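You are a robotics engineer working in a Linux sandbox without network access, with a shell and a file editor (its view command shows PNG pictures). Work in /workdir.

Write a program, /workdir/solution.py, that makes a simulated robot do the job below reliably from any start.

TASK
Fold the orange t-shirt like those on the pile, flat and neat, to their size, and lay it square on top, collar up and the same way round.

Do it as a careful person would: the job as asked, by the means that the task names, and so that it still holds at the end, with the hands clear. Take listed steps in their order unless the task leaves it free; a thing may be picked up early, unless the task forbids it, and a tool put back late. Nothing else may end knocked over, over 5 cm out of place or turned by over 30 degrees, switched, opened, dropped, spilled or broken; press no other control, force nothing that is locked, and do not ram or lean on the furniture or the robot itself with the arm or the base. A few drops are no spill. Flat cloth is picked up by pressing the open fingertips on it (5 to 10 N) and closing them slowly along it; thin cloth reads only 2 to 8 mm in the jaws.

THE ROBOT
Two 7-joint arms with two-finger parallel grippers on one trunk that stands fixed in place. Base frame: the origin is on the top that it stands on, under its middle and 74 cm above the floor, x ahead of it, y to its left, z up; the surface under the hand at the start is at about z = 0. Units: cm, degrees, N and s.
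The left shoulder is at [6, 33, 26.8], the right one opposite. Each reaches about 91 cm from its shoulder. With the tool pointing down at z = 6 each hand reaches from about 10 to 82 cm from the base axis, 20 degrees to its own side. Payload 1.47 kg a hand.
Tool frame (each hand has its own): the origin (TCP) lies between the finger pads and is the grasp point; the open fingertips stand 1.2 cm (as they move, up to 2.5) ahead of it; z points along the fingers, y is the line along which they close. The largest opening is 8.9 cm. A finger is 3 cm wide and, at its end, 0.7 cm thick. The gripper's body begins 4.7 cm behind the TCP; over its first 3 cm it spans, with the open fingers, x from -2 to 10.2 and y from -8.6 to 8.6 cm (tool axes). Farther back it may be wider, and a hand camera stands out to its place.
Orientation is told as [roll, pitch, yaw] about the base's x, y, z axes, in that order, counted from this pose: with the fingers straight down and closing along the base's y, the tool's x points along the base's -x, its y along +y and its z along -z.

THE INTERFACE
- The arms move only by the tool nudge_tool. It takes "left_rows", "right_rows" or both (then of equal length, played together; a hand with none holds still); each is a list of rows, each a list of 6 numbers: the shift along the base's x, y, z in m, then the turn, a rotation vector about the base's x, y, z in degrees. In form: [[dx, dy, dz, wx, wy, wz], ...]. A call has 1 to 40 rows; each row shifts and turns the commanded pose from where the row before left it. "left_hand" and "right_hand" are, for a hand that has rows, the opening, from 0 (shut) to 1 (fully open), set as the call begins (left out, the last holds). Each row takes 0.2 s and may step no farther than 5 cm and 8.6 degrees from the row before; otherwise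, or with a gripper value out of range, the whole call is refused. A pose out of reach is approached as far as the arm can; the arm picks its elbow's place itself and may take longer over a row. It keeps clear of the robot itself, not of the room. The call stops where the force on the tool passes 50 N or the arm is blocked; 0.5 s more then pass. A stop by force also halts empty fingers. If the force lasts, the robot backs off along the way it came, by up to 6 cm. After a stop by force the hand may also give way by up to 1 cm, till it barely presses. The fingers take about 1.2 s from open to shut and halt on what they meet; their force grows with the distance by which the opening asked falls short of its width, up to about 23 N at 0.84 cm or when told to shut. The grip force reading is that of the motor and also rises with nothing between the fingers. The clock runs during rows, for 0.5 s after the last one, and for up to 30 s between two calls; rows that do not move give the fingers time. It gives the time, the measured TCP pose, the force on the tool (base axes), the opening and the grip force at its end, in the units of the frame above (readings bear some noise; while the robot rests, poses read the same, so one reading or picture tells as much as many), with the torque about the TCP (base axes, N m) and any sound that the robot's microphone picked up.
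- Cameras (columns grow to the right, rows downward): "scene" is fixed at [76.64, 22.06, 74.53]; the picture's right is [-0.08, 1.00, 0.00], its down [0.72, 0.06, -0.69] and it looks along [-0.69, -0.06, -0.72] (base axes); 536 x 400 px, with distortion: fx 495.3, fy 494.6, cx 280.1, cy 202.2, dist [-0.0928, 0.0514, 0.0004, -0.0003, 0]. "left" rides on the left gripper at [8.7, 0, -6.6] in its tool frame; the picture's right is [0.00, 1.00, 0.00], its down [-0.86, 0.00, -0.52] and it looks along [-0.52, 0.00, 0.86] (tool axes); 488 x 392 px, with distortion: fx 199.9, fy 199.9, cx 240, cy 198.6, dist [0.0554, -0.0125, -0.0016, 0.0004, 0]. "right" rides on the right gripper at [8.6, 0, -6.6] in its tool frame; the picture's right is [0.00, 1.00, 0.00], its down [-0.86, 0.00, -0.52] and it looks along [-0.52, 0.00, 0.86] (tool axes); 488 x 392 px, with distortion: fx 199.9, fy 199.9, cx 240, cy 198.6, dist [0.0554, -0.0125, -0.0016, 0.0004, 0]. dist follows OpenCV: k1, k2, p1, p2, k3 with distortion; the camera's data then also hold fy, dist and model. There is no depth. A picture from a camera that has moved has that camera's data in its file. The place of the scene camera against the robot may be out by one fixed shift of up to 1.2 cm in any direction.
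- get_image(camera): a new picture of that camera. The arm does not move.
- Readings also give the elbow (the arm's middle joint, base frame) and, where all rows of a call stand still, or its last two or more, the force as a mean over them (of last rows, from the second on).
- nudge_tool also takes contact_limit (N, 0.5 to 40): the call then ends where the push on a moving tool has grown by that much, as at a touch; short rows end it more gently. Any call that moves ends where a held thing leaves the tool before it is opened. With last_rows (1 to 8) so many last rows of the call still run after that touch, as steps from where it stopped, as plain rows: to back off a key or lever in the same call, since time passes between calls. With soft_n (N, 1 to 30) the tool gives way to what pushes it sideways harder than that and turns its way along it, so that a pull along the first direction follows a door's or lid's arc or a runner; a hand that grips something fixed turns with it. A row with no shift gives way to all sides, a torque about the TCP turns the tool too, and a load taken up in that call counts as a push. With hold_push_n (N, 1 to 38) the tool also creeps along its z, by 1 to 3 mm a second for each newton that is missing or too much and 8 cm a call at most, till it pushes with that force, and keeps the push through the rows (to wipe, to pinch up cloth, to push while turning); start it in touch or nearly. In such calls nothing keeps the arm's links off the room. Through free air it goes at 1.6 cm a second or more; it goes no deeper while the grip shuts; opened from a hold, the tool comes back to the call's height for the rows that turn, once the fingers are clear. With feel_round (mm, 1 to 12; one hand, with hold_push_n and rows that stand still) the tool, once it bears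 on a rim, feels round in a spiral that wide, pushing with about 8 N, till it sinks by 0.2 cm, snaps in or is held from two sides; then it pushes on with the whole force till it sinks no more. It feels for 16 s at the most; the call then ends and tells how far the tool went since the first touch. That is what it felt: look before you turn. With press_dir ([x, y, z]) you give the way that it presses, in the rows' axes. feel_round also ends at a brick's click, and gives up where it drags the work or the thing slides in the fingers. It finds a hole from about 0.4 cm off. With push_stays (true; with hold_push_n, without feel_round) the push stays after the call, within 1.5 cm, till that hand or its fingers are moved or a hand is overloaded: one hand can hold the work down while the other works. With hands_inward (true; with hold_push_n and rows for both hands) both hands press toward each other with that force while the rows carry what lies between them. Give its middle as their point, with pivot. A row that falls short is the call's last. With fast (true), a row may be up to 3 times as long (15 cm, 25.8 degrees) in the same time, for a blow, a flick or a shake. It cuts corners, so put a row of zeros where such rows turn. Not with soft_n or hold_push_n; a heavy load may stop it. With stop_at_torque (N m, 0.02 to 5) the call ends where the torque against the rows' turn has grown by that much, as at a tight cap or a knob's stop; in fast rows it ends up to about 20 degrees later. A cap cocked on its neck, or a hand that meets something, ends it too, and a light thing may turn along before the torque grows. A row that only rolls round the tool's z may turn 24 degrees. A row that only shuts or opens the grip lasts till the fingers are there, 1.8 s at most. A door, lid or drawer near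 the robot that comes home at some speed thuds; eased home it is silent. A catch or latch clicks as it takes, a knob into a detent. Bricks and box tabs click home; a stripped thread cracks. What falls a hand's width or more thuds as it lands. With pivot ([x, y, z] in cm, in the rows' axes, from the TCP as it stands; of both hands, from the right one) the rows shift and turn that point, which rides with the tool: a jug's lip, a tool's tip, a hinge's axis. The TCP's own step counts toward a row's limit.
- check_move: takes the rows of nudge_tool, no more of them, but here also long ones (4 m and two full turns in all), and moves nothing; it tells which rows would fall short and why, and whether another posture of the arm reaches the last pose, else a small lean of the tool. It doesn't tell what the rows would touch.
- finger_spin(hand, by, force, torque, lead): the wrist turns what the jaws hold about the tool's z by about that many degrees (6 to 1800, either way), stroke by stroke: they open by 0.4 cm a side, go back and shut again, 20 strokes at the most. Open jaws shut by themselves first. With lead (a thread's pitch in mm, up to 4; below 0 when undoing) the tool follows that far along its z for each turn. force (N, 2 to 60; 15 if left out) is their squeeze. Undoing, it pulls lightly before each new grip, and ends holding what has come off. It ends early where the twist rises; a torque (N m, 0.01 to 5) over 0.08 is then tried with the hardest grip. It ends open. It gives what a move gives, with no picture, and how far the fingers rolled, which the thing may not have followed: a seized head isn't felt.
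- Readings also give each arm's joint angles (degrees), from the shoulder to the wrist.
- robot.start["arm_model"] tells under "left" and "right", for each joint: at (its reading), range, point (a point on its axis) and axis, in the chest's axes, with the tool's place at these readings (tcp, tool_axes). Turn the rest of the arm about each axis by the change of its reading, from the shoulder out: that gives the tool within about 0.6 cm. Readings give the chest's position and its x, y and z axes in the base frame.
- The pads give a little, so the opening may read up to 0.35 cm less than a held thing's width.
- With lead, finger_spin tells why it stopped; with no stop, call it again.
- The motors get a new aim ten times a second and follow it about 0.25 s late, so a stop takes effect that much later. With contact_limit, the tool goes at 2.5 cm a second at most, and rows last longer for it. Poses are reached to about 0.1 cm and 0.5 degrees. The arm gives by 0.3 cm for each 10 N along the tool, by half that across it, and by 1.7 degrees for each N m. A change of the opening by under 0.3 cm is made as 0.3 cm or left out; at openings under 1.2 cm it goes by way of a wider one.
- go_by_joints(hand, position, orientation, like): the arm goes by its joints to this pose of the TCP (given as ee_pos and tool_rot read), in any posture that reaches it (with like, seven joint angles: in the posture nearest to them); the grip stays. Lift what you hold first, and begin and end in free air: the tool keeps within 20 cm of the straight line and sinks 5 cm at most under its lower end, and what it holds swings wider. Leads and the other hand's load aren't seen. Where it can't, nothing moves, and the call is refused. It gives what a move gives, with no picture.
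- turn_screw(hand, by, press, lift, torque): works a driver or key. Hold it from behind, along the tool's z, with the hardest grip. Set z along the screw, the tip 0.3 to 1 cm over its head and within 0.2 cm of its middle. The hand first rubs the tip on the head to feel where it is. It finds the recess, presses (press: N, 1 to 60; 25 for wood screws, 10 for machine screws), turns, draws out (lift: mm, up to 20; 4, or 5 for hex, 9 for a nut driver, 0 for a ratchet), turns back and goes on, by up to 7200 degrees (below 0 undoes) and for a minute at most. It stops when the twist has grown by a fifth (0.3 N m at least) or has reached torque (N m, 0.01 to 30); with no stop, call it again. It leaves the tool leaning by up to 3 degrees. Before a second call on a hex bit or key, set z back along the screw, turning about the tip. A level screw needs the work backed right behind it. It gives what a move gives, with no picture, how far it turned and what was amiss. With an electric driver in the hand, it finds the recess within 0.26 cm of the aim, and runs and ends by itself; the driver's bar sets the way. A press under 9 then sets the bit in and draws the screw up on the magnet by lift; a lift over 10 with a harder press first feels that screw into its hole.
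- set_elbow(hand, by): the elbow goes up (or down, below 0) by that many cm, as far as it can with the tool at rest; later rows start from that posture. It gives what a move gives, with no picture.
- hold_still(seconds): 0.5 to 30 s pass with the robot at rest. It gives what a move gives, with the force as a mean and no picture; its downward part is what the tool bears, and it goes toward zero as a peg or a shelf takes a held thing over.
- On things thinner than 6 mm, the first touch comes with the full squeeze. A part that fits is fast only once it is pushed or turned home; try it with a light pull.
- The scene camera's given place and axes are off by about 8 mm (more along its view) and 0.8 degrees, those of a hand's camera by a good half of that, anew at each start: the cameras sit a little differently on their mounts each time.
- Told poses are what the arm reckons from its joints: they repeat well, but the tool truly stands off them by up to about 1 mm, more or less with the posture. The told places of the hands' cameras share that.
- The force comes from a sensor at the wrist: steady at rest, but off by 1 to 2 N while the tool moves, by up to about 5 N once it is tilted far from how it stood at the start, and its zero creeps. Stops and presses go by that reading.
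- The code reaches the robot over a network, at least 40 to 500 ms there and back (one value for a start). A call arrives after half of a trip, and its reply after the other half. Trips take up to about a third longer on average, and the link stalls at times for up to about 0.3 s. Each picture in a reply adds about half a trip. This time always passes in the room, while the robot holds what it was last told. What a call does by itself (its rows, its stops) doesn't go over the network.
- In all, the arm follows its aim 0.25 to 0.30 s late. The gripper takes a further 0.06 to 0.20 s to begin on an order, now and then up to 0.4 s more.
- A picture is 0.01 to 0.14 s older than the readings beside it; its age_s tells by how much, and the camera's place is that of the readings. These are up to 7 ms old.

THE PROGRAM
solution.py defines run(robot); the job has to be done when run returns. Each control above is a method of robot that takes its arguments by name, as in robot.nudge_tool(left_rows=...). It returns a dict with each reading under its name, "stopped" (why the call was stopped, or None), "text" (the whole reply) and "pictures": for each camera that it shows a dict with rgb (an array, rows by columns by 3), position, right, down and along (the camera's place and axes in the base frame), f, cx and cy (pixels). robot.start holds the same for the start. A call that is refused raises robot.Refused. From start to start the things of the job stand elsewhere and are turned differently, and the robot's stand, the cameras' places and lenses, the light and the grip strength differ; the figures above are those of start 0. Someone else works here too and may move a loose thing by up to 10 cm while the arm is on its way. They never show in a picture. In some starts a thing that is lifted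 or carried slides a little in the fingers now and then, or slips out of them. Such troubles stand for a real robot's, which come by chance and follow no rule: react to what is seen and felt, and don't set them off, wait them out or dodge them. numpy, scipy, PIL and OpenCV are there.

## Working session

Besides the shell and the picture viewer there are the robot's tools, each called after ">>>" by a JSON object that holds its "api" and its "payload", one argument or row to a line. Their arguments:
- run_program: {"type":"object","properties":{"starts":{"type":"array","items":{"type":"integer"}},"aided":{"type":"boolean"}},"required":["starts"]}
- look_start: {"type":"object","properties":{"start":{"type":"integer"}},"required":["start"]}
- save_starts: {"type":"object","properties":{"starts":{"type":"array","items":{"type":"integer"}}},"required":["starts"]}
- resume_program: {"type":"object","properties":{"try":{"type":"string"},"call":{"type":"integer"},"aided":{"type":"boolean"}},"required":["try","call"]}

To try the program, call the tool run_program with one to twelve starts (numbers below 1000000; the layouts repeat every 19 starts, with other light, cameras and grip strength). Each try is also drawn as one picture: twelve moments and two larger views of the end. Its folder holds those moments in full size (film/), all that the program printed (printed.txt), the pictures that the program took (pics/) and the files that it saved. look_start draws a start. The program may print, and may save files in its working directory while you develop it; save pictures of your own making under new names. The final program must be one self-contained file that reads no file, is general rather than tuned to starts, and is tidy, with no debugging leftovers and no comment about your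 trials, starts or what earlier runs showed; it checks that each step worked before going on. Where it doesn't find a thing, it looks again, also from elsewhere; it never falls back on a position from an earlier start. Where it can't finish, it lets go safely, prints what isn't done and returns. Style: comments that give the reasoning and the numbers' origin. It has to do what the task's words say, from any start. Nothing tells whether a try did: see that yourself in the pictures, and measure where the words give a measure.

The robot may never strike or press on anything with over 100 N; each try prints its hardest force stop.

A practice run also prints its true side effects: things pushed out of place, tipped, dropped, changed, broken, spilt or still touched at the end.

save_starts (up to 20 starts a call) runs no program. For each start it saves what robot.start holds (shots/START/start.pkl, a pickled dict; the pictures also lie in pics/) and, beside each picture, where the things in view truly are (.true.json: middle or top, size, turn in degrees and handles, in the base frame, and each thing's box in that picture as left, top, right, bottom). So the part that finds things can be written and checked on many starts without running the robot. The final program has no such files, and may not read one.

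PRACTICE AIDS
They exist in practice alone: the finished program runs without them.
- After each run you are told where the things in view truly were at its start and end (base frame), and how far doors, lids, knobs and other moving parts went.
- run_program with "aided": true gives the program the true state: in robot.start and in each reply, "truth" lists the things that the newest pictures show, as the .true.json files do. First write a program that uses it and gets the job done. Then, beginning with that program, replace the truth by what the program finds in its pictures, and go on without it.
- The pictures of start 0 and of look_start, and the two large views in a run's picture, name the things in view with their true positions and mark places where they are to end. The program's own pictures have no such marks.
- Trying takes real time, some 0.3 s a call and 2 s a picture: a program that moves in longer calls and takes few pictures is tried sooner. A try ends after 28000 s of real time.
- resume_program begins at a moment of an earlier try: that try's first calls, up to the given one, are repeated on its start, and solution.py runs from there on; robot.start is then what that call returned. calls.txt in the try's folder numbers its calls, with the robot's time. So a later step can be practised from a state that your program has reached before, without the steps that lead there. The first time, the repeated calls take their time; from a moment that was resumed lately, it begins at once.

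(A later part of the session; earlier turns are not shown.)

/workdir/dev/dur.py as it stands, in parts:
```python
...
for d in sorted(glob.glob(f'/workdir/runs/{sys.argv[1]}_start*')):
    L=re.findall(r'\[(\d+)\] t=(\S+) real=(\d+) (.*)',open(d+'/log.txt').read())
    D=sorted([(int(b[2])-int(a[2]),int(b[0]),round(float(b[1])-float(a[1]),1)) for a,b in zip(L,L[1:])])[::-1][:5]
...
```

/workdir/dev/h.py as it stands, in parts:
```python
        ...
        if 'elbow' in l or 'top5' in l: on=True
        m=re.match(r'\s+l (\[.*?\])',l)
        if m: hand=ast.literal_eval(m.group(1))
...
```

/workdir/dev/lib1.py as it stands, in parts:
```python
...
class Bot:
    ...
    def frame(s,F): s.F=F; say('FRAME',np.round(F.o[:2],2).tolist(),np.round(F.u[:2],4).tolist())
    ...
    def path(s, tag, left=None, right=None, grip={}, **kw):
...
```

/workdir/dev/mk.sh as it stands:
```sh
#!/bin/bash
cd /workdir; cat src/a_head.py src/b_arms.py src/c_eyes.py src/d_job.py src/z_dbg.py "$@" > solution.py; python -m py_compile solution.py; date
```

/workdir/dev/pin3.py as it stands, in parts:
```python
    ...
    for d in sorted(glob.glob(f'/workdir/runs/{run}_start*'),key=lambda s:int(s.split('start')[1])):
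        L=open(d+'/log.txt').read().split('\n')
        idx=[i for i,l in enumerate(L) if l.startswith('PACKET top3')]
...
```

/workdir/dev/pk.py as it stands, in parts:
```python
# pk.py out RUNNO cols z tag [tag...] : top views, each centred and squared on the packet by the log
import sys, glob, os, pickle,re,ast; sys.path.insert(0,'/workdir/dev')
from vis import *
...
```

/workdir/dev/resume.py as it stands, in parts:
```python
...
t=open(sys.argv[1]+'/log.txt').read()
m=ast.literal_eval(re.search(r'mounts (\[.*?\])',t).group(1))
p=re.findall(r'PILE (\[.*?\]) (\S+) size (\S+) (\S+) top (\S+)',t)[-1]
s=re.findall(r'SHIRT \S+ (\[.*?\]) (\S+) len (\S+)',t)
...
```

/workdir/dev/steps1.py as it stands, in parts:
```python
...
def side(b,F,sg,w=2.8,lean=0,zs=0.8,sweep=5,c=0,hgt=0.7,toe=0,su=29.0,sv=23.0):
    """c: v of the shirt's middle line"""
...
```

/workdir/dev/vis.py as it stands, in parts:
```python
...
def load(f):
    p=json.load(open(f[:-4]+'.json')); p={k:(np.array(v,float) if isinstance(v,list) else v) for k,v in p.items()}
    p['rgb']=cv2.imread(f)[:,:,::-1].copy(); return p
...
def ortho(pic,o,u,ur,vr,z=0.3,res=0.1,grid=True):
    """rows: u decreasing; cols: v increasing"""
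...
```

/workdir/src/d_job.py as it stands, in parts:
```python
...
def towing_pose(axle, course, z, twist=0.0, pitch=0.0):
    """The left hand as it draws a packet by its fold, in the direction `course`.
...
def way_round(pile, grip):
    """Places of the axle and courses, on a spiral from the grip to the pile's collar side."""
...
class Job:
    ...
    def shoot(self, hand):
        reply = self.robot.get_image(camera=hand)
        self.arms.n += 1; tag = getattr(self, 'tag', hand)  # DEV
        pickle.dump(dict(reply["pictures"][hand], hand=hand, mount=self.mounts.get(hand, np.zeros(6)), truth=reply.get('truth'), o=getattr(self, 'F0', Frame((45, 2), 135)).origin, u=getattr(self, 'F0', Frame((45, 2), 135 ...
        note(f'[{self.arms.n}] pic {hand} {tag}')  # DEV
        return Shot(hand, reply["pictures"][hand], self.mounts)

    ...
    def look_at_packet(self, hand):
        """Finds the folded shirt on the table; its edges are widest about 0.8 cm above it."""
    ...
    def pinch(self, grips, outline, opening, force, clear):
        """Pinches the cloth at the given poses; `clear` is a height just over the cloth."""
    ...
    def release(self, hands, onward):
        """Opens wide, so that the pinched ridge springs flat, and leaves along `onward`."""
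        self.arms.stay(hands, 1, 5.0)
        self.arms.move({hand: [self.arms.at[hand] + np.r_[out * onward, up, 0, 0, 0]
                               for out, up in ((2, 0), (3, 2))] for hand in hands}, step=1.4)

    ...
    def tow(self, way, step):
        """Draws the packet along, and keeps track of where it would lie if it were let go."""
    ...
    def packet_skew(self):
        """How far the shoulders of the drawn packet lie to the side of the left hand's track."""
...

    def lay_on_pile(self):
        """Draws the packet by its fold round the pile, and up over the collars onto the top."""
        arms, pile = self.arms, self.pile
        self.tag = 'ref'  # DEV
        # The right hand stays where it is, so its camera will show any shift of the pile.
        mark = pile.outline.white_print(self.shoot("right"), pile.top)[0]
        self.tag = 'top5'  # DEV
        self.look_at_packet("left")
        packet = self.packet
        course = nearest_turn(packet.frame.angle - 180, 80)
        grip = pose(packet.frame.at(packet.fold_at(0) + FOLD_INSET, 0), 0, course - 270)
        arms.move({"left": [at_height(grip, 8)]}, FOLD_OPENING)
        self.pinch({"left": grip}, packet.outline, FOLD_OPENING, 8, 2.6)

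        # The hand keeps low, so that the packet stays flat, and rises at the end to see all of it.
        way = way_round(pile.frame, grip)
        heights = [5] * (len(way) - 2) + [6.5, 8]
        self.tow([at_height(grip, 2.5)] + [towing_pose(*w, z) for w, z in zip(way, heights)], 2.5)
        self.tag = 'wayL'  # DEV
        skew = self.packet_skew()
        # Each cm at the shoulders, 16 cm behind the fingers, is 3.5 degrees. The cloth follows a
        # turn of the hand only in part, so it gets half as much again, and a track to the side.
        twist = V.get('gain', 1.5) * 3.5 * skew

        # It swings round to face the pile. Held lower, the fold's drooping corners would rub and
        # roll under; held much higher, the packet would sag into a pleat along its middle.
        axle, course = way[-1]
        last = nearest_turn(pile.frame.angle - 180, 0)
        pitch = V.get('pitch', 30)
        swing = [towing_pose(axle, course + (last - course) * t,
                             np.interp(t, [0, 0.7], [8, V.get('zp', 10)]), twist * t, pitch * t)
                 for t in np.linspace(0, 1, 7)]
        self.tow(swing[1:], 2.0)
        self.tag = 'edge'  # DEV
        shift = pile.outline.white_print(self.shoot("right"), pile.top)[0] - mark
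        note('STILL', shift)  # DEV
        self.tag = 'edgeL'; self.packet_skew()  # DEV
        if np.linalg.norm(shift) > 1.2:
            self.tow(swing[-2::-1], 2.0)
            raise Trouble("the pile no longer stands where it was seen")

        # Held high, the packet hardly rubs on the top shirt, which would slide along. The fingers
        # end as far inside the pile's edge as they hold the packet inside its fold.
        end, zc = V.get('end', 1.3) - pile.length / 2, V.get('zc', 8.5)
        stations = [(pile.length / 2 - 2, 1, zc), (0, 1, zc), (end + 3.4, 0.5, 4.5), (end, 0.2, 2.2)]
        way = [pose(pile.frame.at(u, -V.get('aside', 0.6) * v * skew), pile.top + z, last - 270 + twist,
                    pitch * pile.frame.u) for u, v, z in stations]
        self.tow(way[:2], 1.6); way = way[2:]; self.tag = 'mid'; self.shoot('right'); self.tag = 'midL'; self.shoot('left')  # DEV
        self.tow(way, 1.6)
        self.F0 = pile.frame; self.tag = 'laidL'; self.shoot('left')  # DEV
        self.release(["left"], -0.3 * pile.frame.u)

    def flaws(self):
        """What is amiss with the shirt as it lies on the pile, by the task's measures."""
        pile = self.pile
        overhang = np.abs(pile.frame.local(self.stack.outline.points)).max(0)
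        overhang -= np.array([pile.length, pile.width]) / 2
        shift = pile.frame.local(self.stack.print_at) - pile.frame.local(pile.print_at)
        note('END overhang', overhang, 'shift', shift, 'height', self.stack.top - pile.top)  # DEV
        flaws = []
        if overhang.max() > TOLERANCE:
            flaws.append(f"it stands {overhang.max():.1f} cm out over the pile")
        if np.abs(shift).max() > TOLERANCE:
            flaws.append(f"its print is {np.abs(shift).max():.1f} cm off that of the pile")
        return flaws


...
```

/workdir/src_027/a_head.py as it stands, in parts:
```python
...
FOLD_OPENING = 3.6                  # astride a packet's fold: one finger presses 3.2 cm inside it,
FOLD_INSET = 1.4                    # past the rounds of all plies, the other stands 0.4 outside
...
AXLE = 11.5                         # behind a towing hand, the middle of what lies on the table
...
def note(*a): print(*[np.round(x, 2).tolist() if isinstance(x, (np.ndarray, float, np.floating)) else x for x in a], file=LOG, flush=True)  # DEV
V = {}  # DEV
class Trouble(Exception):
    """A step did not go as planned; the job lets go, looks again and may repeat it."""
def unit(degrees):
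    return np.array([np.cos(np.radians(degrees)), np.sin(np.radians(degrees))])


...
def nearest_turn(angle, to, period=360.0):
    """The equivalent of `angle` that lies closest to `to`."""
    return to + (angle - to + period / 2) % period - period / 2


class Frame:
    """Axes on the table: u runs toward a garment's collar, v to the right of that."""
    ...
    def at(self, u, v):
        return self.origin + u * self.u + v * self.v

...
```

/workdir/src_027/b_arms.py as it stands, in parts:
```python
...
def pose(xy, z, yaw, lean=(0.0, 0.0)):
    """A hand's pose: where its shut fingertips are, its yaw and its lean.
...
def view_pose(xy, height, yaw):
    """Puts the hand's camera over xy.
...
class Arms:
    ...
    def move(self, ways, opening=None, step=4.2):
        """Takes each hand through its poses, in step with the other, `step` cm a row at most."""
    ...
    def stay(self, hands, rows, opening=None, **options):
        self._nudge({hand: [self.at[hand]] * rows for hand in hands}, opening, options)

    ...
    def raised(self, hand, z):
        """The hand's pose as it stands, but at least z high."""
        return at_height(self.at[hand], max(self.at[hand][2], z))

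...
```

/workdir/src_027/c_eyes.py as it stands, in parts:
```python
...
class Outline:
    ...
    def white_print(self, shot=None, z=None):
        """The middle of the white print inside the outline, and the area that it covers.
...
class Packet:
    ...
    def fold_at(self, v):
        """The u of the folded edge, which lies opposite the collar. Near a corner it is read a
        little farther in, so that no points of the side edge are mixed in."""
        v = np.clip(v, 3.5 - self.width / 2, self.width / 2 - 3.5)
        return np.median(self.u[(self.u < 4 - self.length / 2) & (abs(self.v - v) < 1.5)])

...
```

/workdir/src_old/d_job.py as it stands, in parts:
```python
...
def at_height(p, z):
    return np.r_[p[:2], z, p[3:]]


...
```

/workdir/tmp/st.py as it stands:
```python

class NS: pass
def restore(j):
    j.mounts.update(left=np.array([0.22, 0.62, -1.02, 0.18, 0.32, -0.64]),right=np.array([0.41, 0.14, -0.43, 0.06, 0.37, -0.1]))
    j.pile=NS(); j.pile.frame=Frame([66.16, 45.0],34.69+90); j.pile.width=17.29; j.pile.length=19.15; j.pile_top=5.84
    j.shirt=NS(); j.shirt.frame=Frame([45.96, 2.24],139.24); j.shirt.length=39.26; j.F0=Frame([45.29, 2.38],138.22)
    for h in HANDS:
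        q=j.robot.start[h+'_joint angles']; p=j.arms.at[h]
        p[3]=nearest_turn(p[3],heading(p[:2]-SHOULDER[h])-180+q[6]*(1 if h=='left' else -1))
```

View /workdir/tmp/a.png

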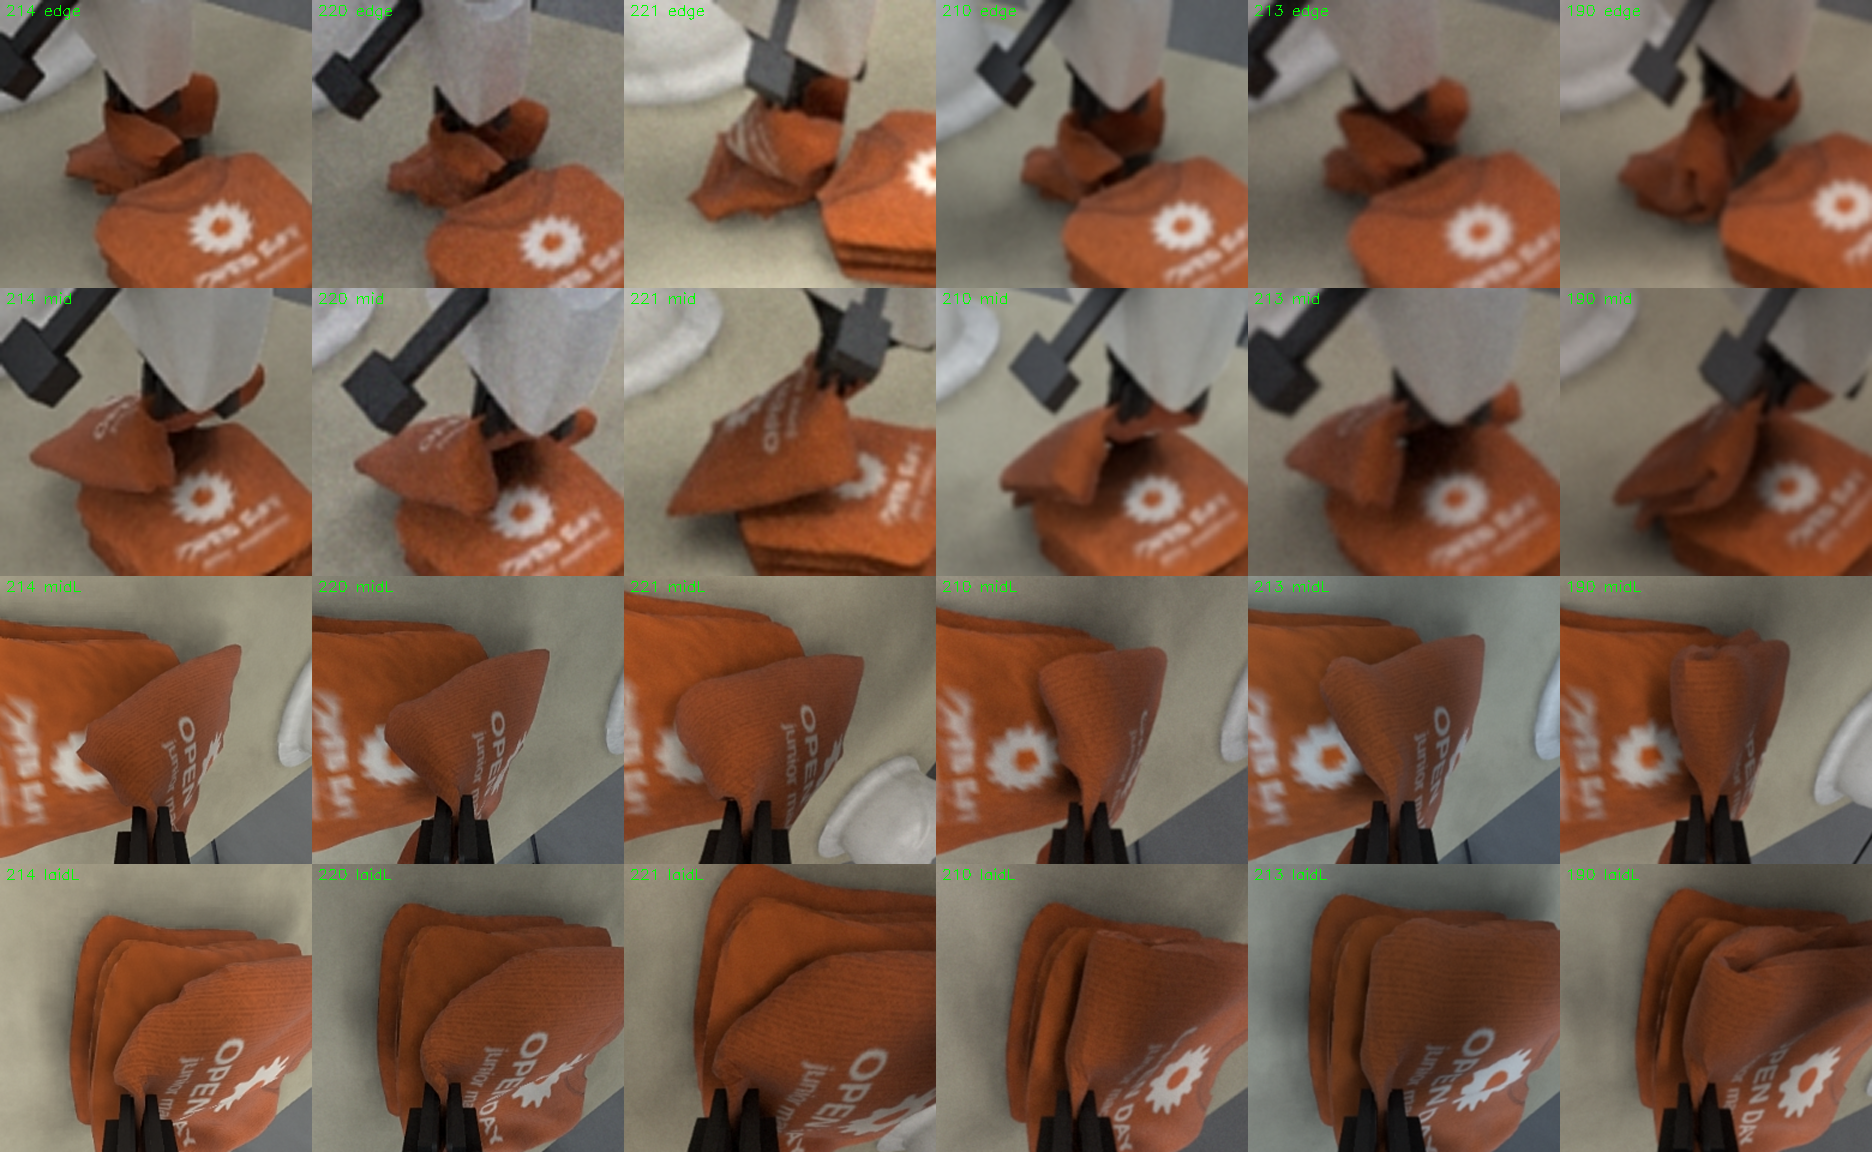

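```bash
cd /workdir; cp -r src src_028; python - <<'E'
import re
s=open('src/d_job.py').read()
a=s.index("    def lay_on_pile(self):"); b=s.index("    def flaws(self):")
new='''    def lay_on_pile(self):
        """Draws the packet by its fold round the pile, and up over the collars onto the top."""
        self.tag = 'ref'  # DEV
        # The right hand stays where it is, so its camera will show any shift of the pile.
        mark = self.print_from_aside()
        self.draw_round_pile()
        self.tag = 'wayL'  # DEV
        self.climb(mark)

    def print_from_aside(self):
        return self.pile.outline.white_print(self.shoot("right"), self.pile.top)[0]

    def draw_round_pile(self):
        self.tag = 'top5'  # DEV
        self.look_at_packet("left")
        packet = self.packet
        course = nearest_turn(packet.frame.angle - 180, 80)
        grip = pose(packet.frame.at(packet.fold_at(0) + FOLD_INSET, 0), 0, course - 270)
        self.arms.move({"left": [at_height(grip, 8)]}, FOLD_OPENING)
        self.pinch({"left": grip}, packet.outline, FOLD_OPENING, 8, 2.6)
        # The hand keeps low, so that the packet stays flat, and rises at the end to see all of it.
        way = way_round(self.pile.frame, grip)
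        heights = [5] * (len(way) - 2) + [6.5, 8]
        self.tow([at_height(grip, 2.5)] + [towing_pose(*w, z) for w, z in zip(way, heights)], 2.5)

    def climb(self, mark):
        pile, start, skew = self.pile, self.arms.at["left"], self.packet_skew()
        # Each cm at the shoulders, 16 cm behind the fingers, is 3.5 degrees. The cloth follows a
        # turn of the hand only in part, so it gets half as much again, and a track to the side.
        twist = V.get('gain', 1.5) * 3.5 * skew

        # It swings round to face the pile. Held lower, the fold's drooping corners would rub and
        # roll under; held much higher, the packet would sag into a pleat along its middle.
        course, last = start[3] + 270, nearest_turn(pile.frame.angle - 180, 0)
        axle = start[:2] - AXLE * unit(course)
        pitch = V.get('pitch', 30)
        swing = [towing_pose(axle, course + (last - course) * t,
                             np.interp(t, [0, 0.7], [8, V.get('zp', 10)]), twist * t, pitch * t)
                 for t in np.linspace(0, 1, 7)]
        self.tow(swing[1:], 2.0)
        self.tag = 'edge'  # DEV
        if mark is not None and np.linalg.norm(self.print_from_aside() - mark) > 1.2:
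            self.tow(swing[-2::-1], 2.0)
            raise Trouble("the pile no longer stands where it was seen")

        # Held high, the packet hardly rubs on the top shirt, which would slide along. The fingers
        # end as far inside the pile's edge as they hold the packet inside its fold.
        end, zc = V.get('end', 1.3) - pile.length / 2, V.get('zc', 8.5)
        stations = [(pile.length / 2 - 2, 1, zc, 1, pitch, 0), (0, 1, zc, 1, pitch, 0)]
        stations += [(end + u, v, z, tw, pi, ro) for u, v, z, tw, pi, ro in V.get('land', [(3.4, 0.5, 4.5, 1, pitch, 0), (0, 0.2, 2.2, 1, pitch, 0)])]
        way = [pose(pile.frame.at(u, -V.get('aside', 0.6) * v * skew), pile.top + z, last - 270 + twist * tw,
                    pi * pile.frame.u - ro * pile.frame.v) for u, v, z, tw, pi, ro in stations]
        self.tow(way[:2], 1.6); way = way[2:]; self.tag = 'mid'; self.shoot('right'); self.tag = 'midL'; self.shoot('left')  # DEV
        for w in way[:-1] if V.get('film') else []: self.tow([w], 1.6); self.tag = 'landL'; self.shoot('left'); way = way[-1:]  # DEV
        self.tow(way, 1.6)
        self.F0 = pile.frame; self.tag = 'laidL'; self.shoot('left')  # DEV
        self.release(["left"], -0.3 * pile.frame.u)

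'''
open('src/d_job.py','w').write(s[:a]+new+s[b:])
E
cat > dev/res2.py <<'E'
# res2.py RUNDIRS : a driver that restores the state at the picture 'wayL' and goes on from there
import sys,re,ast
T=[]
for d in sys.argv[1:]:
    t=open(d+'/log.txt').read(); t=t[:t.index('pic left wayL')]
    call=int(re.findall(r'\[(\d+)\] t=',t)[-1])
    T.append(dict(m=ast.literal_eval(re.findall(r'mounts (\[.*?\])',t)[-1]),p=ast.literal_eval('[%s,%s,%s,%s,%s]'%re.findall(r'PILE (\[.*?\]) (\S+) size (\S+) (\S+) top (\S+)',t)[-1]),h=ast.literal_eval(re.findall(r' l (\[.*?\])',t)[-1])))
    print(d,call,file=sys.stderr)
print(f'''
TAB={T}
class NS: pass
def run(robot):
    j=Job(robot); a=j.arms
    t=min(TAB,key=lambda t:np.linalg.norm(a.at['left'][:3]-t['h'][:3]))
    a.at['left'][3]=nearest_turn(a.at['left'][3],t['h'][3]); a.at['right'][3]=nearest_turn(a.at['right'][3],-110)
    j.mounts.update(left=np.array(t['m'][:6]),right=np.array(t['m'][6:]))
    j.pile=NS(); j.pile.frame=Frame(t['p'][0],t['p'][1]+90); j.pile.width,j.pile.length,j.pile.top=t['p'][2:]
    note('PILE',t['p'][0],t['p'][1],'size'); note('VAR',V)
    j.packet=NS(); j.packet.length=20.5; j.tag='wayL'
    j.climb(None)
    G=j.pile.frame
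    a.move({{'left':[a.raised('left',16),view_pose(G.origin,36,-180)]}},8.9); j.tag='end'; j.shoot('left')
''')
E
python dev/res2.py runs/028_start{214,220,221,216,199,210,190,205} > tmp/res.py
echo "V.update(film=1,land=[(5,0.8,6.5,1,45,0),(3.4,0.5,4.5,1,55,0),(0,0.2,2.2,1,55,0)])" > tmp/v.py; dev/mk.sh tmp/res.py tmp/v.py
```

```text
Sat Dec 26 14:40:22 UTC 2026runs/028_start214 120
runs/028_start220 120
runs/028_start221 120
runs/028_start216 135
runs/028_start199 119
runs/028_start210 136
runs/028_start190 120
runs/028_start205 119
```

```bash
cd /workdir; echo "V.update(film=1,land=[(6,0.75,6.5,1,30,0),(3.4,0.5,4.5,1,30,0),(1.7,0.35,3.35,1,30,0),(0,0.2,2.2,1,30,0)])" > tmp/v.py; dev/mk.sh tmp/res.py tmp/v.py
```

```text
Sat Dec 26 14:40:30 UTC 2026
```

>>> {"api": "resume_program", "payload": {
  "try": "028_start214",
  "call": 120,
  "aided": true
}}

```text
start 214: the program ran to its end; ended at 233 s after 18 calls; force stops 0; side effects: none; picture: runs/030_start214/film.png
truly, at the start (base frame, cm): orange t-shirt middle [33.1, 20.1, 0.2], its own corners (two of the hem, then the upper outer ends) [[58.2, 16.2, 0.2], [36.9, -5.1, 0.3], [9.7, 11.0, 0.3], [42.3, 43.5, 0.3]], the middle of its top edge [20.4, 32.8, 0.2], 100% lying open; folded orange t-shirt middle [61.8, 43.8, 5.1], turned 17.0 degrees; folded orange t-shirt middle [62.2, 44.2, 3.0], turned 18.0 degrees; folded orange t-shirt middle [61.9, 43.3, 1.0], turned 16.0 degrees
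truly, at the end (base frame, cm): orange t-shirt middle [62.1, 43.0, 7.6], its own corners (two of the hem, then the upper outer ends) [[55.2, 50.1, 7.3], [63.3, 53.4, 6.8], [57.4, 43.6, 8.2], [65.0, 46.8, 7.5]], the middle of its top edge [58.2, 52.2, 7.7], 27% lying open; folded orange t-shirt middle [61.9, 43.8, 5.1], turned 17.0 degrees; folded orange t-shirt middle [62.2, 44.2, 3.0], turned 18.0 degrees; folded orange t-shirt middle [61.9, 43.3, 1.0], turned 16.0 degrees
```

>>> {"api": "resume_program", "payload": {
  "try": "028_start221",
  "call": 120,
  "aided": true
}}

```text
start 221: the program ran to its end; ended at 218 s after 18 calls; force stops 0; side effects: none; picture: runs/031_start221/film.png
truly, at the start (base frame, cm): orange t-shirt middle [33.0, 12.6, 0.2], its own corners (two of the hem, then the upper outer ends) [[58.2, 8.6, 0.2], [36.7, -12.5, 0.3], [9.5, 3.7, 0.3], [42.3, 36.0, 0.3]], the middle of its top edge [20.4, 25.5, 0.2], 100% lying open; folded orange t-shirt middle [65.0, 47.5, 5.1], turned 55.0 degrees; folded orange t-shirt middle [64.4, 47.7, 3.0], turned 57.0 degrees; folded orange t-shirt middle [64.5, 46.9, 1.0], turned 54.0 degrees
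truly, at the end (base frame, cm): orange t-shirt middle [66.1, 46.8, 7.8], its own corners (two of the hem, then the upper outer ends) [[57.5, 48.2, 7.5], [60.3, 52.5, 7.3], [63.4, 44.4, 8.5], [66.4, 50.5, 8.1]], the middle of its top edge [57.5, 53.0, 6.9], 26% lying open; folded orange t-shirt middle [65.0, 47.5, 5.1], turned 55.0 degrees; folded orange t-shirt middle [64.4, 47.7, 3.0], turned 57.0 degrees; folded orange t-shirt middle [64.5, 46.9, 1.0], turned 54.0 degrees
```

```bash
cd /workdir; cat > dev/land.py <<'E'
# land.py RUNDIRS : the left camera's pictures of the landing, and the end from above
import sys,glob,pickle; sys.path.insert(0,'/workdir/dev')
from vis import *
rows=[]
for d in sys.argv[1:]:
    r=[]
    for f in sorted(glob.glob(d+'/p*_midL.pkl')+glob.glob(d+'/p*_landL.pkl')+glob.glob(d+'/p*_laidL.pkl')):
        im=pickle.load(open(f,'rb'))['rgb'][40:290,130:390,::-1].copy(); r.append(im)
    p=pickle.load(open(glob.glob(d+'/p*_end.pkl')[0],'rb'))
    r.insert(0,cv2.resize(ortho(p,p['o'],p['u'],(-13,13),(-13,13),z=7.5,res=0.1),(250,250)))
    cv2.putText(r[0],d[5:],(20,26),0,0.45,(0,255,0),1); rows.append(np.hstack(r))
w=max(r.shape[1] for r in rows)
cv2.imwrite('/workdir/tmp/a.png',np.vstack([cv2.copyMakeBorder(r,0,0,0,w-r.shape[1],0) for r in rows]))
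E
python dev/land.py runs/030_* runs/031_*
```

```text
(no output)
```

View /workdir/tmp/a.png

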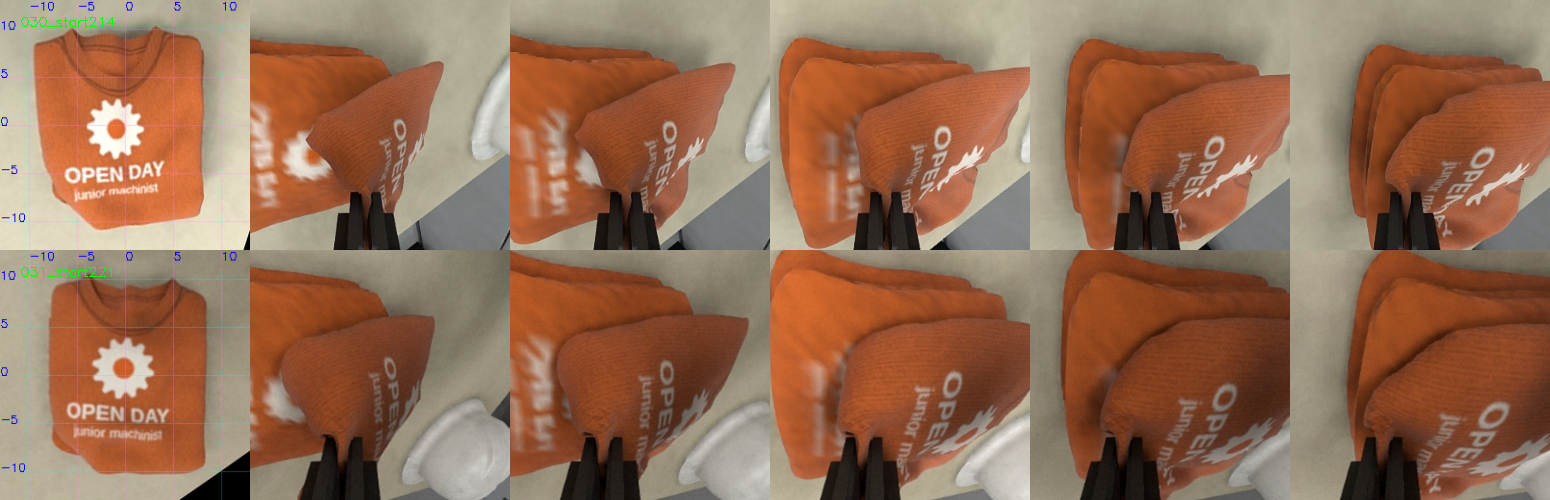

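```bash
cd /workdir; python - <<'E'
s=open('src/d_job.py').read()
s=s.replace("stations = [(pile.length / 2 - 2, 1, zc, 1, pitch, 0), (0, 1, zc, 1, pitch, 0)]","stations = [(pile.length / 2 - 2, 1, zc, *V.get('top1', (1, pitch, 0))), (0, 1, zc, *V.get('top2', (1, pitch, 0)))]")
open('src/d_job.py','w').write(s)
E
echo "V.update(film=1,top1=(1,30,10),top2=(1,30,22),land=[(6,0.75,6.5,1,30,22),(3.4,0.5,4.5,1,30,20),(1.7,0.35,3.35,1,30,12),(0,0.2,2.2,1,30,0)])" > tmp/v.py; dev/mk.sh tmp/res.py tmp/v.py
```

```text
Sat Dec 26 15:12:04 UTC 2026
```

>>> {"api": "resume_program", "payload": {
  "try": "028_start214",
  "call": 120,
  "aided": true
}}

```text
start 214: the program ran to its end; ended at 233 s after 18 calls; force stops 0; side effects: none; picture: runs/032_start214/film.png
truly, at the start (base frame, cm): orange t-shirt middle [33.1, 20.1, 0.2], its own corners (two of the hem, then the upper outer ends) [[58.2, 16.2, 0.2], [36.9, -5.1, 0.3], [9.7, 11.0, 0.3], [42.3, 43.5, 0.3]], the middle of its top edge [20.4, 32.8, 0.2], 100% lying open; folded orange t-shirt middle [61.8, 43.8, 5.1], turned 17.0 degrees; folded orange t-shirt middle [62.2, 44.2, 3.0], turned 18.0 degrees; folded orange t-shirt middle [61.9, 43.3, 1.0], turned 16.0 degrees
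truly, at the end (base frame, cm): orange t-shirt middle [62.2, 39.7, 7.7], its own corners (two of the hem, then the upper outer ends) [[55.8, 46.5, 8.0], [61.6, 50.2, 6.9], [58.0, 39.7, 6.9], [64.2, 43.8, 7.5]], the middle of its top edge [56.5, 48.3, 8.9], 26% lying open; folded orange t-shirt middle [61.9, 43.4, 5.1], turned 18.0 degrees; folded orange t-shirt middle [62.2, 44.1, 3.0], turned 18.0 degrees; folded orange t-shirt middle [61.9, 43.3, 1.0], turned 16.0 degrees
```

```bash
cd /workdir; echo "V.update(film=1,top1=(1,45,0),top2=(1,55,0),land=[(6,0.75,6.5,1,55,0),(3.4,0.5,4.5,1,55,0),(1.7,0.35,3.35,1,50,0),(0,0.2,2.5,1,45,0)])" > tmp/v.py; dev/mk.sh tmp/res.py tmp/v.py
```

```text
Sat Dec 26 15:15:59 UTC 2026
```

>>> {"api": "resume_program", "payload": {
  "try": "028_start214",
  "call": 120,
  "aided": true
}}

```text
start 214: the program ran to its end; ended at 234 s after 18 calls; force stops 0; side effects: none; picture: runs/033_start214/film.png
truly, at the start (base frame, cm): orange t-shirt middle [33.1, 20.1, 0.2], its own corners (two of the hem, then the upper outer ends) [[58.2, 16.2, 0.2], [36.9, -5.1, 0.3], [9.7, 11.0, 0.3], [42.3, 43.5, 0.3]], the middle of its top edge [20.4, 32.8, 0.2], 100% lying open; folded orange t-shirt middle [61.8, 43.8, 5.1], turned 17.0 degrees; folded orange t-shirt middle [62.2, 44.2, 3.0], turned 18.0 degrees; folded orange t-shirt middle [61.9, 43.3, 1.0], turned 16.0 degrees
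truly, at the end (base frame, cm): orange t-shirt middle [62.1, 43.2, 7.6], its own corners (two of the hem, then the upper outer ends) [[55.9, 50.8, 7.7], [63.5, 53.6, 6.8], [57.4, 44.1, 8.1], [65.2, 47.0, 7.5]], the middle of its top edge [58.4, 52.2, 7.0], 27% lying open; folded orange t-shirt middle [61.9, 43.8, 5.1], turned 17.0 degrees; folded orange t-shirt middle [62.2, 44.2, 3.0], turned 18.0 degrees; folded orange t-shirt middle [61.9, 43.3, 1.0], turned 16.0 degrees
```

```bash
cd /workdir; echo "V.update(film=1,top1=(1,15,0),top2=(1,0,0),land=[(6,0.75,6.5,1,0,0),(3.4,0.5,4.5,1,10,0),(1.7,0.35,3.35,1,20,0),(0,0.2,2.2,1,30,0)])" > tmp/v.py; dev/mk.sh tmp/res.py tmp/v.py
```

```text
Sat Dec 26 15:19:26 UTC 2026
```

>>> {"api": "resume_program", "payload": {
  "try": "028_start214",
  "call": 120,
  "aided": true
}}

```text
start 214: the program ran to its end; ended at 235 s after 18 calls; force stops 0; side effects: none; picture: runs/034_start214/film.png
truly, at the start (base frame, cm): orange t-shirt middle [33.1, 20.1, 0.2], its own corners (two of the hem, then the upper outer ends) [[58.2, 16.2, 0.2], [36.9, -5.1, 0.3], [9.7, 11.0, 0.3], [42.3, 43.5, 0.3]], the middle of its top edge [20.4, 32.8, 0.2], 100% lying open; folded orange t-shirt middle [61.8, 43.8, 5.1], turned 17.0 degrees; folded orange t-shirt middle [62.2, 44.2, 3.0], turned 18.0 degrees; folded orange t-shirt middle [61.9, 43.3, 1.0], turned 16.0 degrees
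truly, at the end (base frame, cm): orange t-shirt middle [61.8, 42.9, 7.6], its own corners (two of the hem, then the upper outer ends) [[55.6, 49.9, 8.2], [63.0, 53.3, 6.7], [57.1, 43.4, 7.9], [64.6, 46.8, 7.6]], the middle of its top edge [57.5, 52.0, 7.5], 27% lying open; folded orange t-shirt middle [61.9, 43.8, 5.1], turned 17.0 degrees; folded orange t-shirt middle [62.2, 44.2, 3.0], turned 18.0 degrees; folded orange t-shirt middle [61.9, 43.3, 1.0], turned 16.0 degrees
```

```bash
cd /workdir; python dev/land.py runs/032_* runs/033_* runs/034_*
```

```text
(no output)
```

View /workdir/tmp/a.png

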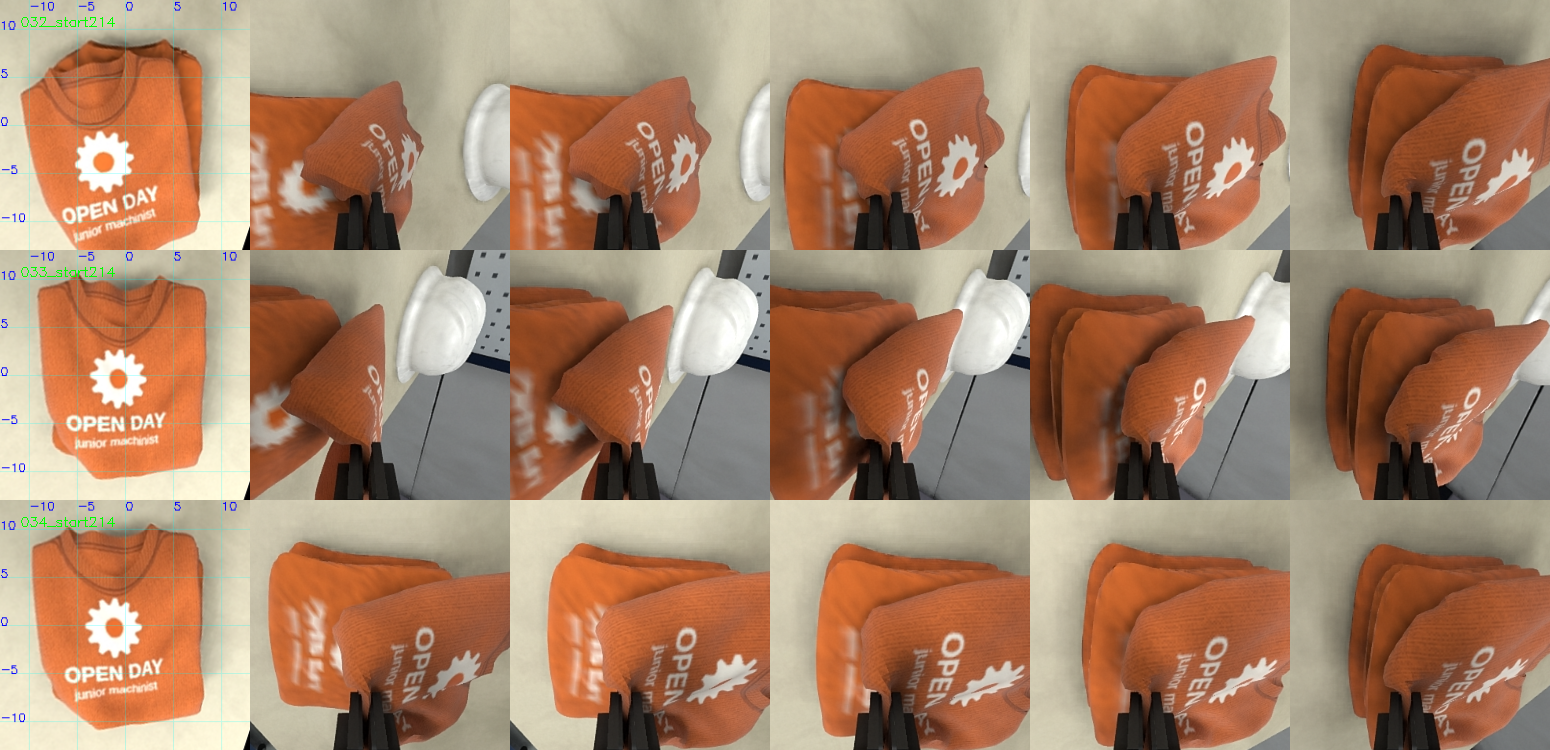

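```bash
cd /workdir; python - <<'E'
import glob,pickle,numpy as np,re,ast
def U(a): return np.array([np.cos(np.radians(a)),np.sin(np.radians(a))])
R=[]
for d in sorted(glob.glob('runs/02[2-8]_start*')):
    t=open(d+'/log.txt').read(); f=glob.glob(d+'/p*_end.pkl')
    m=re.findall(r'PILE (\[.*?\]) (\S+) ',t); w=re.findall(r'PINCH \[([\d.]+)\]',t)
    if not f or not m or not w: continue
    ang=float(m[0][1])+90; T=pickle.load(open(f[0],'rb'))['truth'] or []
    P=[x for x in T if x['name'].startswith('folded')]; S=[x for x in T if x['name']=='orange t-shirt']
    if not P or not S: continue
    u,v=U(ang),U(ang-90); o=np.array(max(P,key=lambda t:t['centre'][2])['centre'][:2]); C=np.array([[(np.array(c[:2])-o)@u,(np.array(c[:2])-o)@v] for c in S[0]['corners']])
    a=max(-C[:,0]-C[:,1]); b=max(-C[:,0]+C[:,1])
    g=sorted(glob.glob(d+'/p*_laidL.pkl')); mv=np.nan
    if g:
        S0=[x for x in pickle.load(open(g[-1],'rb'))['truth'] if x['name']=='orange t-shirt']
        if S0: mv=np.linalg.norm(np.array(S0[0]['centre'][:2])-S[0]['centre'][:2])
    R.append((d[5:8],float(w[-1]),a,b,mv,d[-3:]))
for run in sorted(set(r[0] for r in R)):
    print(run,' '.join('%.2f:%.1f/%.1f'%r[1:4] for r in sorted(x for x in R if x[0]==run)))
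print('moved after laying',[(r[0],r[5],round(r[4],1)) for r in R if r[4]>0.4], len([r for r in R if r[4]>=0]))
E
cat runs/032_start214/log.txt | tail -12; python - <<'E'
import cv2,glob,numpy as np
f=sorted(glob.glob('/workdir/runs/032_start214/film/*')); print([x.split('/')[-1] for x in f])
cv2.imwrite('/workdir/tmp/a.png',np.hstack([cv2.imread(x)[100:,250:600] for x in f[-4:]]))
E
```

```text
     l [63.7, 37.3, 9.4, -334.5, -20.2, 25.3] F [0.5, 0.0, 0.5] w 0.4 g 19.7 q [21, 51, -25, 64, -4, 88, -153]
[12] pic left landL
[13] t=224.5 real=135 {'left_rows': 2} 
     l [64.2, 35.7, 8.2, -334.4, -8.9, 28.6] F [0.9, 0.6, 0.6] w 0.4 g 20.0 q [28, 43, -27, 83, -9, 69, -144]
[14] pic left laidL
[15] t=226.4 real=150 {'left_rows': 1, 'left_hand': 5.0} 
     l [64.2, 35.6, 8.2, -334.4, -9.0, 28.7] F [0.6, 0.5, 0.6] w 4.96 g 0.1 q [28, 43, -27, 83, -9, 69, -144]
[16] t=227.8 real=161 {'left_rows': 3} 
     l [64.5, 34.8, 10.2, -334.4, -8.9, 28.6] F [0.9, 0.0, 0.1] w 4.96 g 0.0 q [28, 42, -27, 80, -9, 72, -144]
[17] t=233.0 real=179 {'left_rows': 22, 'left_hand': 8.9} 
     l [56.0, 43.7, 25.0, -180.0, 15.0, 0.1] F [0.6, -0.4, 0.5] w 8.88 g 0.1 q [39, -8, -50, 119, -4, 51, -9]
[18] pic left end
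['00_207s.png', '01_207s.png', '02_218s.png', '03_218s.png', '04_218s.png', '05_218s.png', '06_233s.png', '07_233s.png', '08_233s.png', '09_233s.png', '10_233s.png', '11_233s.png']Traceback (most recent call last):
  File "<stdin>", line 5, in <module>
FileNotFoundError: [Errno 2] No such file or directory: 'runs/025_start143/log.txt'
```

View /workdir/tmp/a.png

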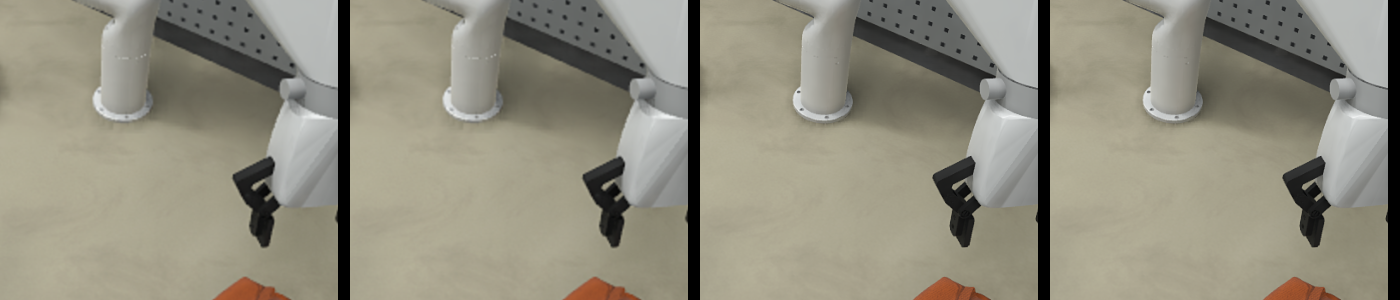

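```bash
cd /workdir; cat > dev/tuck.py <<'E'
import glob,pickle,numpy as np,re,sys,os
def U(a): return np.array([np.cos(np.radians(a)),np.sin(np.radians(a))])
R=[]
for d in sorted(glob.glob(f'/workdir/runs/{sys.argv[1]}_start*')):
    if not os.path.exists(d+'/log.txt'): continue
    t=open(d+'/log.txt').read(); f=glob.glob(d+'/p*_end.pkl')
    m=re.findall(r'PILE (\[.*?\]) (\S+) ',t); w=re.findall(r'PINCH \[([\d.]+)\]',t) or [0]
    if not f or not m: continue
    ang=float(m[0][1])+90; T=pickle.load(open(f[0],'rb'))['truth'] or []
    P=[x for x in T if x['name'].startswith('folded')]; S=[x for x in T if x['name']=='orange t-shirt']
    if not P or not S: continue
    u,v=U(ang),U(ang-90); o=np.array(max(P,key=lambda t:t['centre'][2])['centre'][:2]); C=np.array([[(np.array(c[:2])-o)@u,(np.array(c[:2])-o)@v] for c in S[0]['corners']])
    a=max(-C[:,0]-C[:,1]); b=max(-C[:,0]+C[:,1])
    g=sorted(glob.glob(d+'/p*_laidL.pkl')); mv=np.nan
    if g:
        S0=[x for x in pickle.load(open(g[-1],'rb'))['truth'] if x['name']=='orange t-shirt']
        if S0: mv=np.linalg.norm(np.array(S0[0]['centre'][:2])-S[0]['centre'][:2])
    R.append((d.split('/')[-1][:3],float(w[-1]),a,b,mv,d[-3:]))
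for run in sorted(set(r[0] for r in R)):
    print(run,' '.join('%.2f:%.1f/%.1f'%r[1:4] for r in sorted(x for x in R if x[0]==run)))
print('moved after laying',[(r[0],r[5],round(r[4],1)) for r in R if r[4]>0.4], len([r for r in R if r[4]>=0]))
E
python dev/tuck.py '0[23]?'; python dev/g.py 032 midL landL laidL end
```

```text
022 0.36:16.6/18.2 0.36:17.6/16.7 0.37:15.5/17.3 0.38:16.7/18.6 0.40:13.6/18.8 0.40:14.3/18.3 0.40:16.5/18.3 0.40:16.7/17.8 0.44:15.5/18.1 0.48:15.4/18.2 0.64:16.3/18.2
023 0.35:16.5/16.9 0.39:15.6/17.3 0.39:17.3/17.2 0.40:17.3/16.0 0.41:14.5/16.8 0.42:16.6/18.1 0.44:16.5/16.6 0.51:16.8/17.6 0.53:18.3/19.8 0.68:16.3/17.6 0.72:15.0/17.7
024 0.36:10.3/14.9 0.36:12.1/16.6 0.40:10.3/16.4 0.41:11.6/17.1 0.41:11.7/15.9 0.42:16.7/17.5 0.45:14.6/18.5 0.48:11.8/12.7 0.52:11.7/16.3 0.55:14.5/16.7
026 0.40:13.5/15.7 0.43:17.0/16.6 0.43:17.6/17.6 0.45:14.9/11.0 0.45:16.9/16.5 0.48:12.5/16.6 0.48:14.8/15.9 0.48:16.4/17.7 0.52:17.1/16.4 0.55:14.7/17.8 0.61:17.1/16.8 0.71:13.1/15.2
027 0.39:15.2/17.3 0.40:16.3/17.8 0.43:16.2/17.5 0.44:15.9/17.1 0.45:15.4/17.6 0.46:13.2/17.4 0.49:16.1/17.5 0.49:16.6/17.6 0.60:15.6/18.3 0.64:15.9/16.5 0.67:13.8/16.7 0.67:17.0/16.8
028 0.37:15.8/16.7 0.39:15.7/17.8 0.40:16.2/16.9 0.41:17.6/16.8 0.45:17.0/16.4 0.46:16.4/16.8 0.48:12.9/17.7 0.52:13.6/17.0 0.57:13.6/17.2 0.64:14.6/16.5 0.68:16.3/17.3
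030 0.00:13.8/17.1
031 0.00:13.4/17.2
032 0.00:16.6/18.5
033 0.00:13.3/16.9
034 0.00:14.1/16.7
moved after laying [('023', '128', np.float64(4.1)), ('024', '141', np.float64(0.7)), ('032', '214', np.float64(3.0))] 72
 214 midL  a 108 c (  6.1  -1.4) neck ( 15.4  -4.3) hem ( 13.7  -5.2) ( 14.0   1.3) cor ( 11.6 -11.3) ( 15.5   3.5) ( -2.6  -4.2) (  0.1   7.0) top 16.5
 214 landL a 108 c (  4.6  -1.3) neck ( 14.4  -4.3) hem ( 12.9  -5.4) ( 13.7   1.4) cor ( 11.0 -11.3) ( 14.9   3.8) ( -4.4  -4.4) ( -1.7   7.2) top 14.5
 214 landL a 108 c (  2.5  -1.1) neck ( 12.3  -4.0) hem ( 11.0  -5.3) ( 12.2   1.5) cor (  9.6 -11.3) ( 13.0   4.1) ( -6.3  -4.6) ( -4.1   7.4) top 12.4
 214 landL a 108 c (  1.0  -0.8) neck ( 10.8  -3.7) hem (  9.4  -4.9) ( 11.1   1.8) cor (  8.4 -10.9) ( 11.2   5.1) ( -7.5  -4.3) ( -5.8   7.6) top 11.0
 214 laidL a 108 c ( -0.7  -0.5) neck (  9.2  -3.1) hem (  7.7  -4.4) (  9.4   2.3) cor (  7.0 -10.2) (  9.0   6.3) ( -9.1  -4.0) ( -7.8   7.6) top 9.9
 214 end   a 108 c ( -3.6  -0.9) neck (  6.3  -3.6) hem (  4.8  -4.8) (  6.6   1.8) cor (  3.7 -11.1) (  6.6   5.2) (-12.5  -4.3) (-10.9   7.6) top 10.8
```

```bash
cd /workdir; cat > tmp/v.py <<'E'
V.update(film=1,top1=(1,30,10),top2=(1,30,22),land=[(6,0.75,6.5,1,30,22),(3.4,0.5,4.5,1,30,20),(1.7,0.35,3.35,1,30,12),(0,0.2,2.2,1,30,0)])
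def rel(self,hands,onward):
    a=self.arms; G=self.pile.frame
    def pic(): self.tag='relL'; self.shoot('left'); self.tag='relR'; self.shoot('right')
    a.stay(hands,1,5.0); pic()
    for du,dz in ((-0.9,2),(0,2),(0,2),(0,2)):
        a.move({'left':[a.at['left']+np.r_[du*G.u,dz,0,0,0]]},step=1.4); pic()
Job.release=rel
E
dev/mk.sh tmp/res.py tmp/v.py
cat > dev/rel.py <<'E'
import cv2,glob,numpy as np,pickle,sys
rows=[]
for d in sys.argv[1:]:
  for t in ('relL','relR'):
    r=[]
    for f in sorted(glob.glob(f'{d}/p*_{t}.pkl')):
        p=pickle.load(open(f,'rb')); im=p['rgb'][:,:,::-1]
        if t=='relR':
            A=np.array([p['right'],p['down'],p['along']]); q=A@(np.r_[p['o']-6*p['u'],9]-p['position']); x,y=(q[:2]/q[2]*p['f']+[p['cx'],p['cy']]).astype(int)
            c=cv2.copyMakeBorder(im,60,60,60,60,0)[y+60-40:y+60+40,x+60-48:x+60+48]
        else: c=im[110:310,120:360]
        r.append(cv2.resize((255*(c/255.)**0.8).astype(np.uint8),(324,270),interpolation=cv2.INTER_CUBIC))
    if r: rows.append(np.hstack(r))
w=max(r.shape[1] for r in rows)
cv2.imwrite('/workdir/tmp/a.png',np.vstack([cv2.copyMakeBorder(r,0,0,0,w-r.shape[1],0) for r in rows]))
E
```

```text
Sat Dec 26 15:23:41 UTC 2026
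```

>>> {"api": "resume_program", "payload": {
  "try": "028_start214",
  "call": 120,
  "aided": true
}}

```text
start 214: the program ran to its end; ended at 240 s after 31 calls; force stops 0; side effects: none; picture: runs/035_start214/film.png
truly, at the start (base frame, cm): orange t-shirt middle [33.1, 20.1, 0.2], its own corners (two of the hem, then the upper outer ends) [[58.2, 16.2, 0.2], [36.9, -5.1, 0.3], [9.7, 11.0, 0.3], [42.3, 43.5, 0.3]], the middle of its top edge [20.4, 32.8, 0.2], 100% lying open; folded orange t-shirt middle [61.8, 43.8, 5.1], turned 17.0 degrees; folded orange t-shirt middle [62.2, 44.2, 3.0], turned 18.0 degrees; folded orange t-shirt middle [61.9, 43.3, 1.0], turned 16.0 degrees
truly, at the end (base frame, cm): orange t-shirt middle [62.0, 40.3, 7.7], its own corners (two of the hem, then the upper outer ends) [[55.0, 47.1, 6.7], [61.7, 50.8, 6.9], [57.6, 40.4, 7.0], [64.0, 44.5, 7.7]], the middle of its top edge [56.2, 48.8, 8.7], 26% lying open; folded orange t-shirt middle [61.9, 43.8, 5.1], turned 17.0 degrees; folded orange t-shirt middle [62.2, 44.2, 3.0], turned 18.0 degrees; folded orange t-shirt middle [61.9, 43.3, 1.0], turned 16.0 degrees
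```

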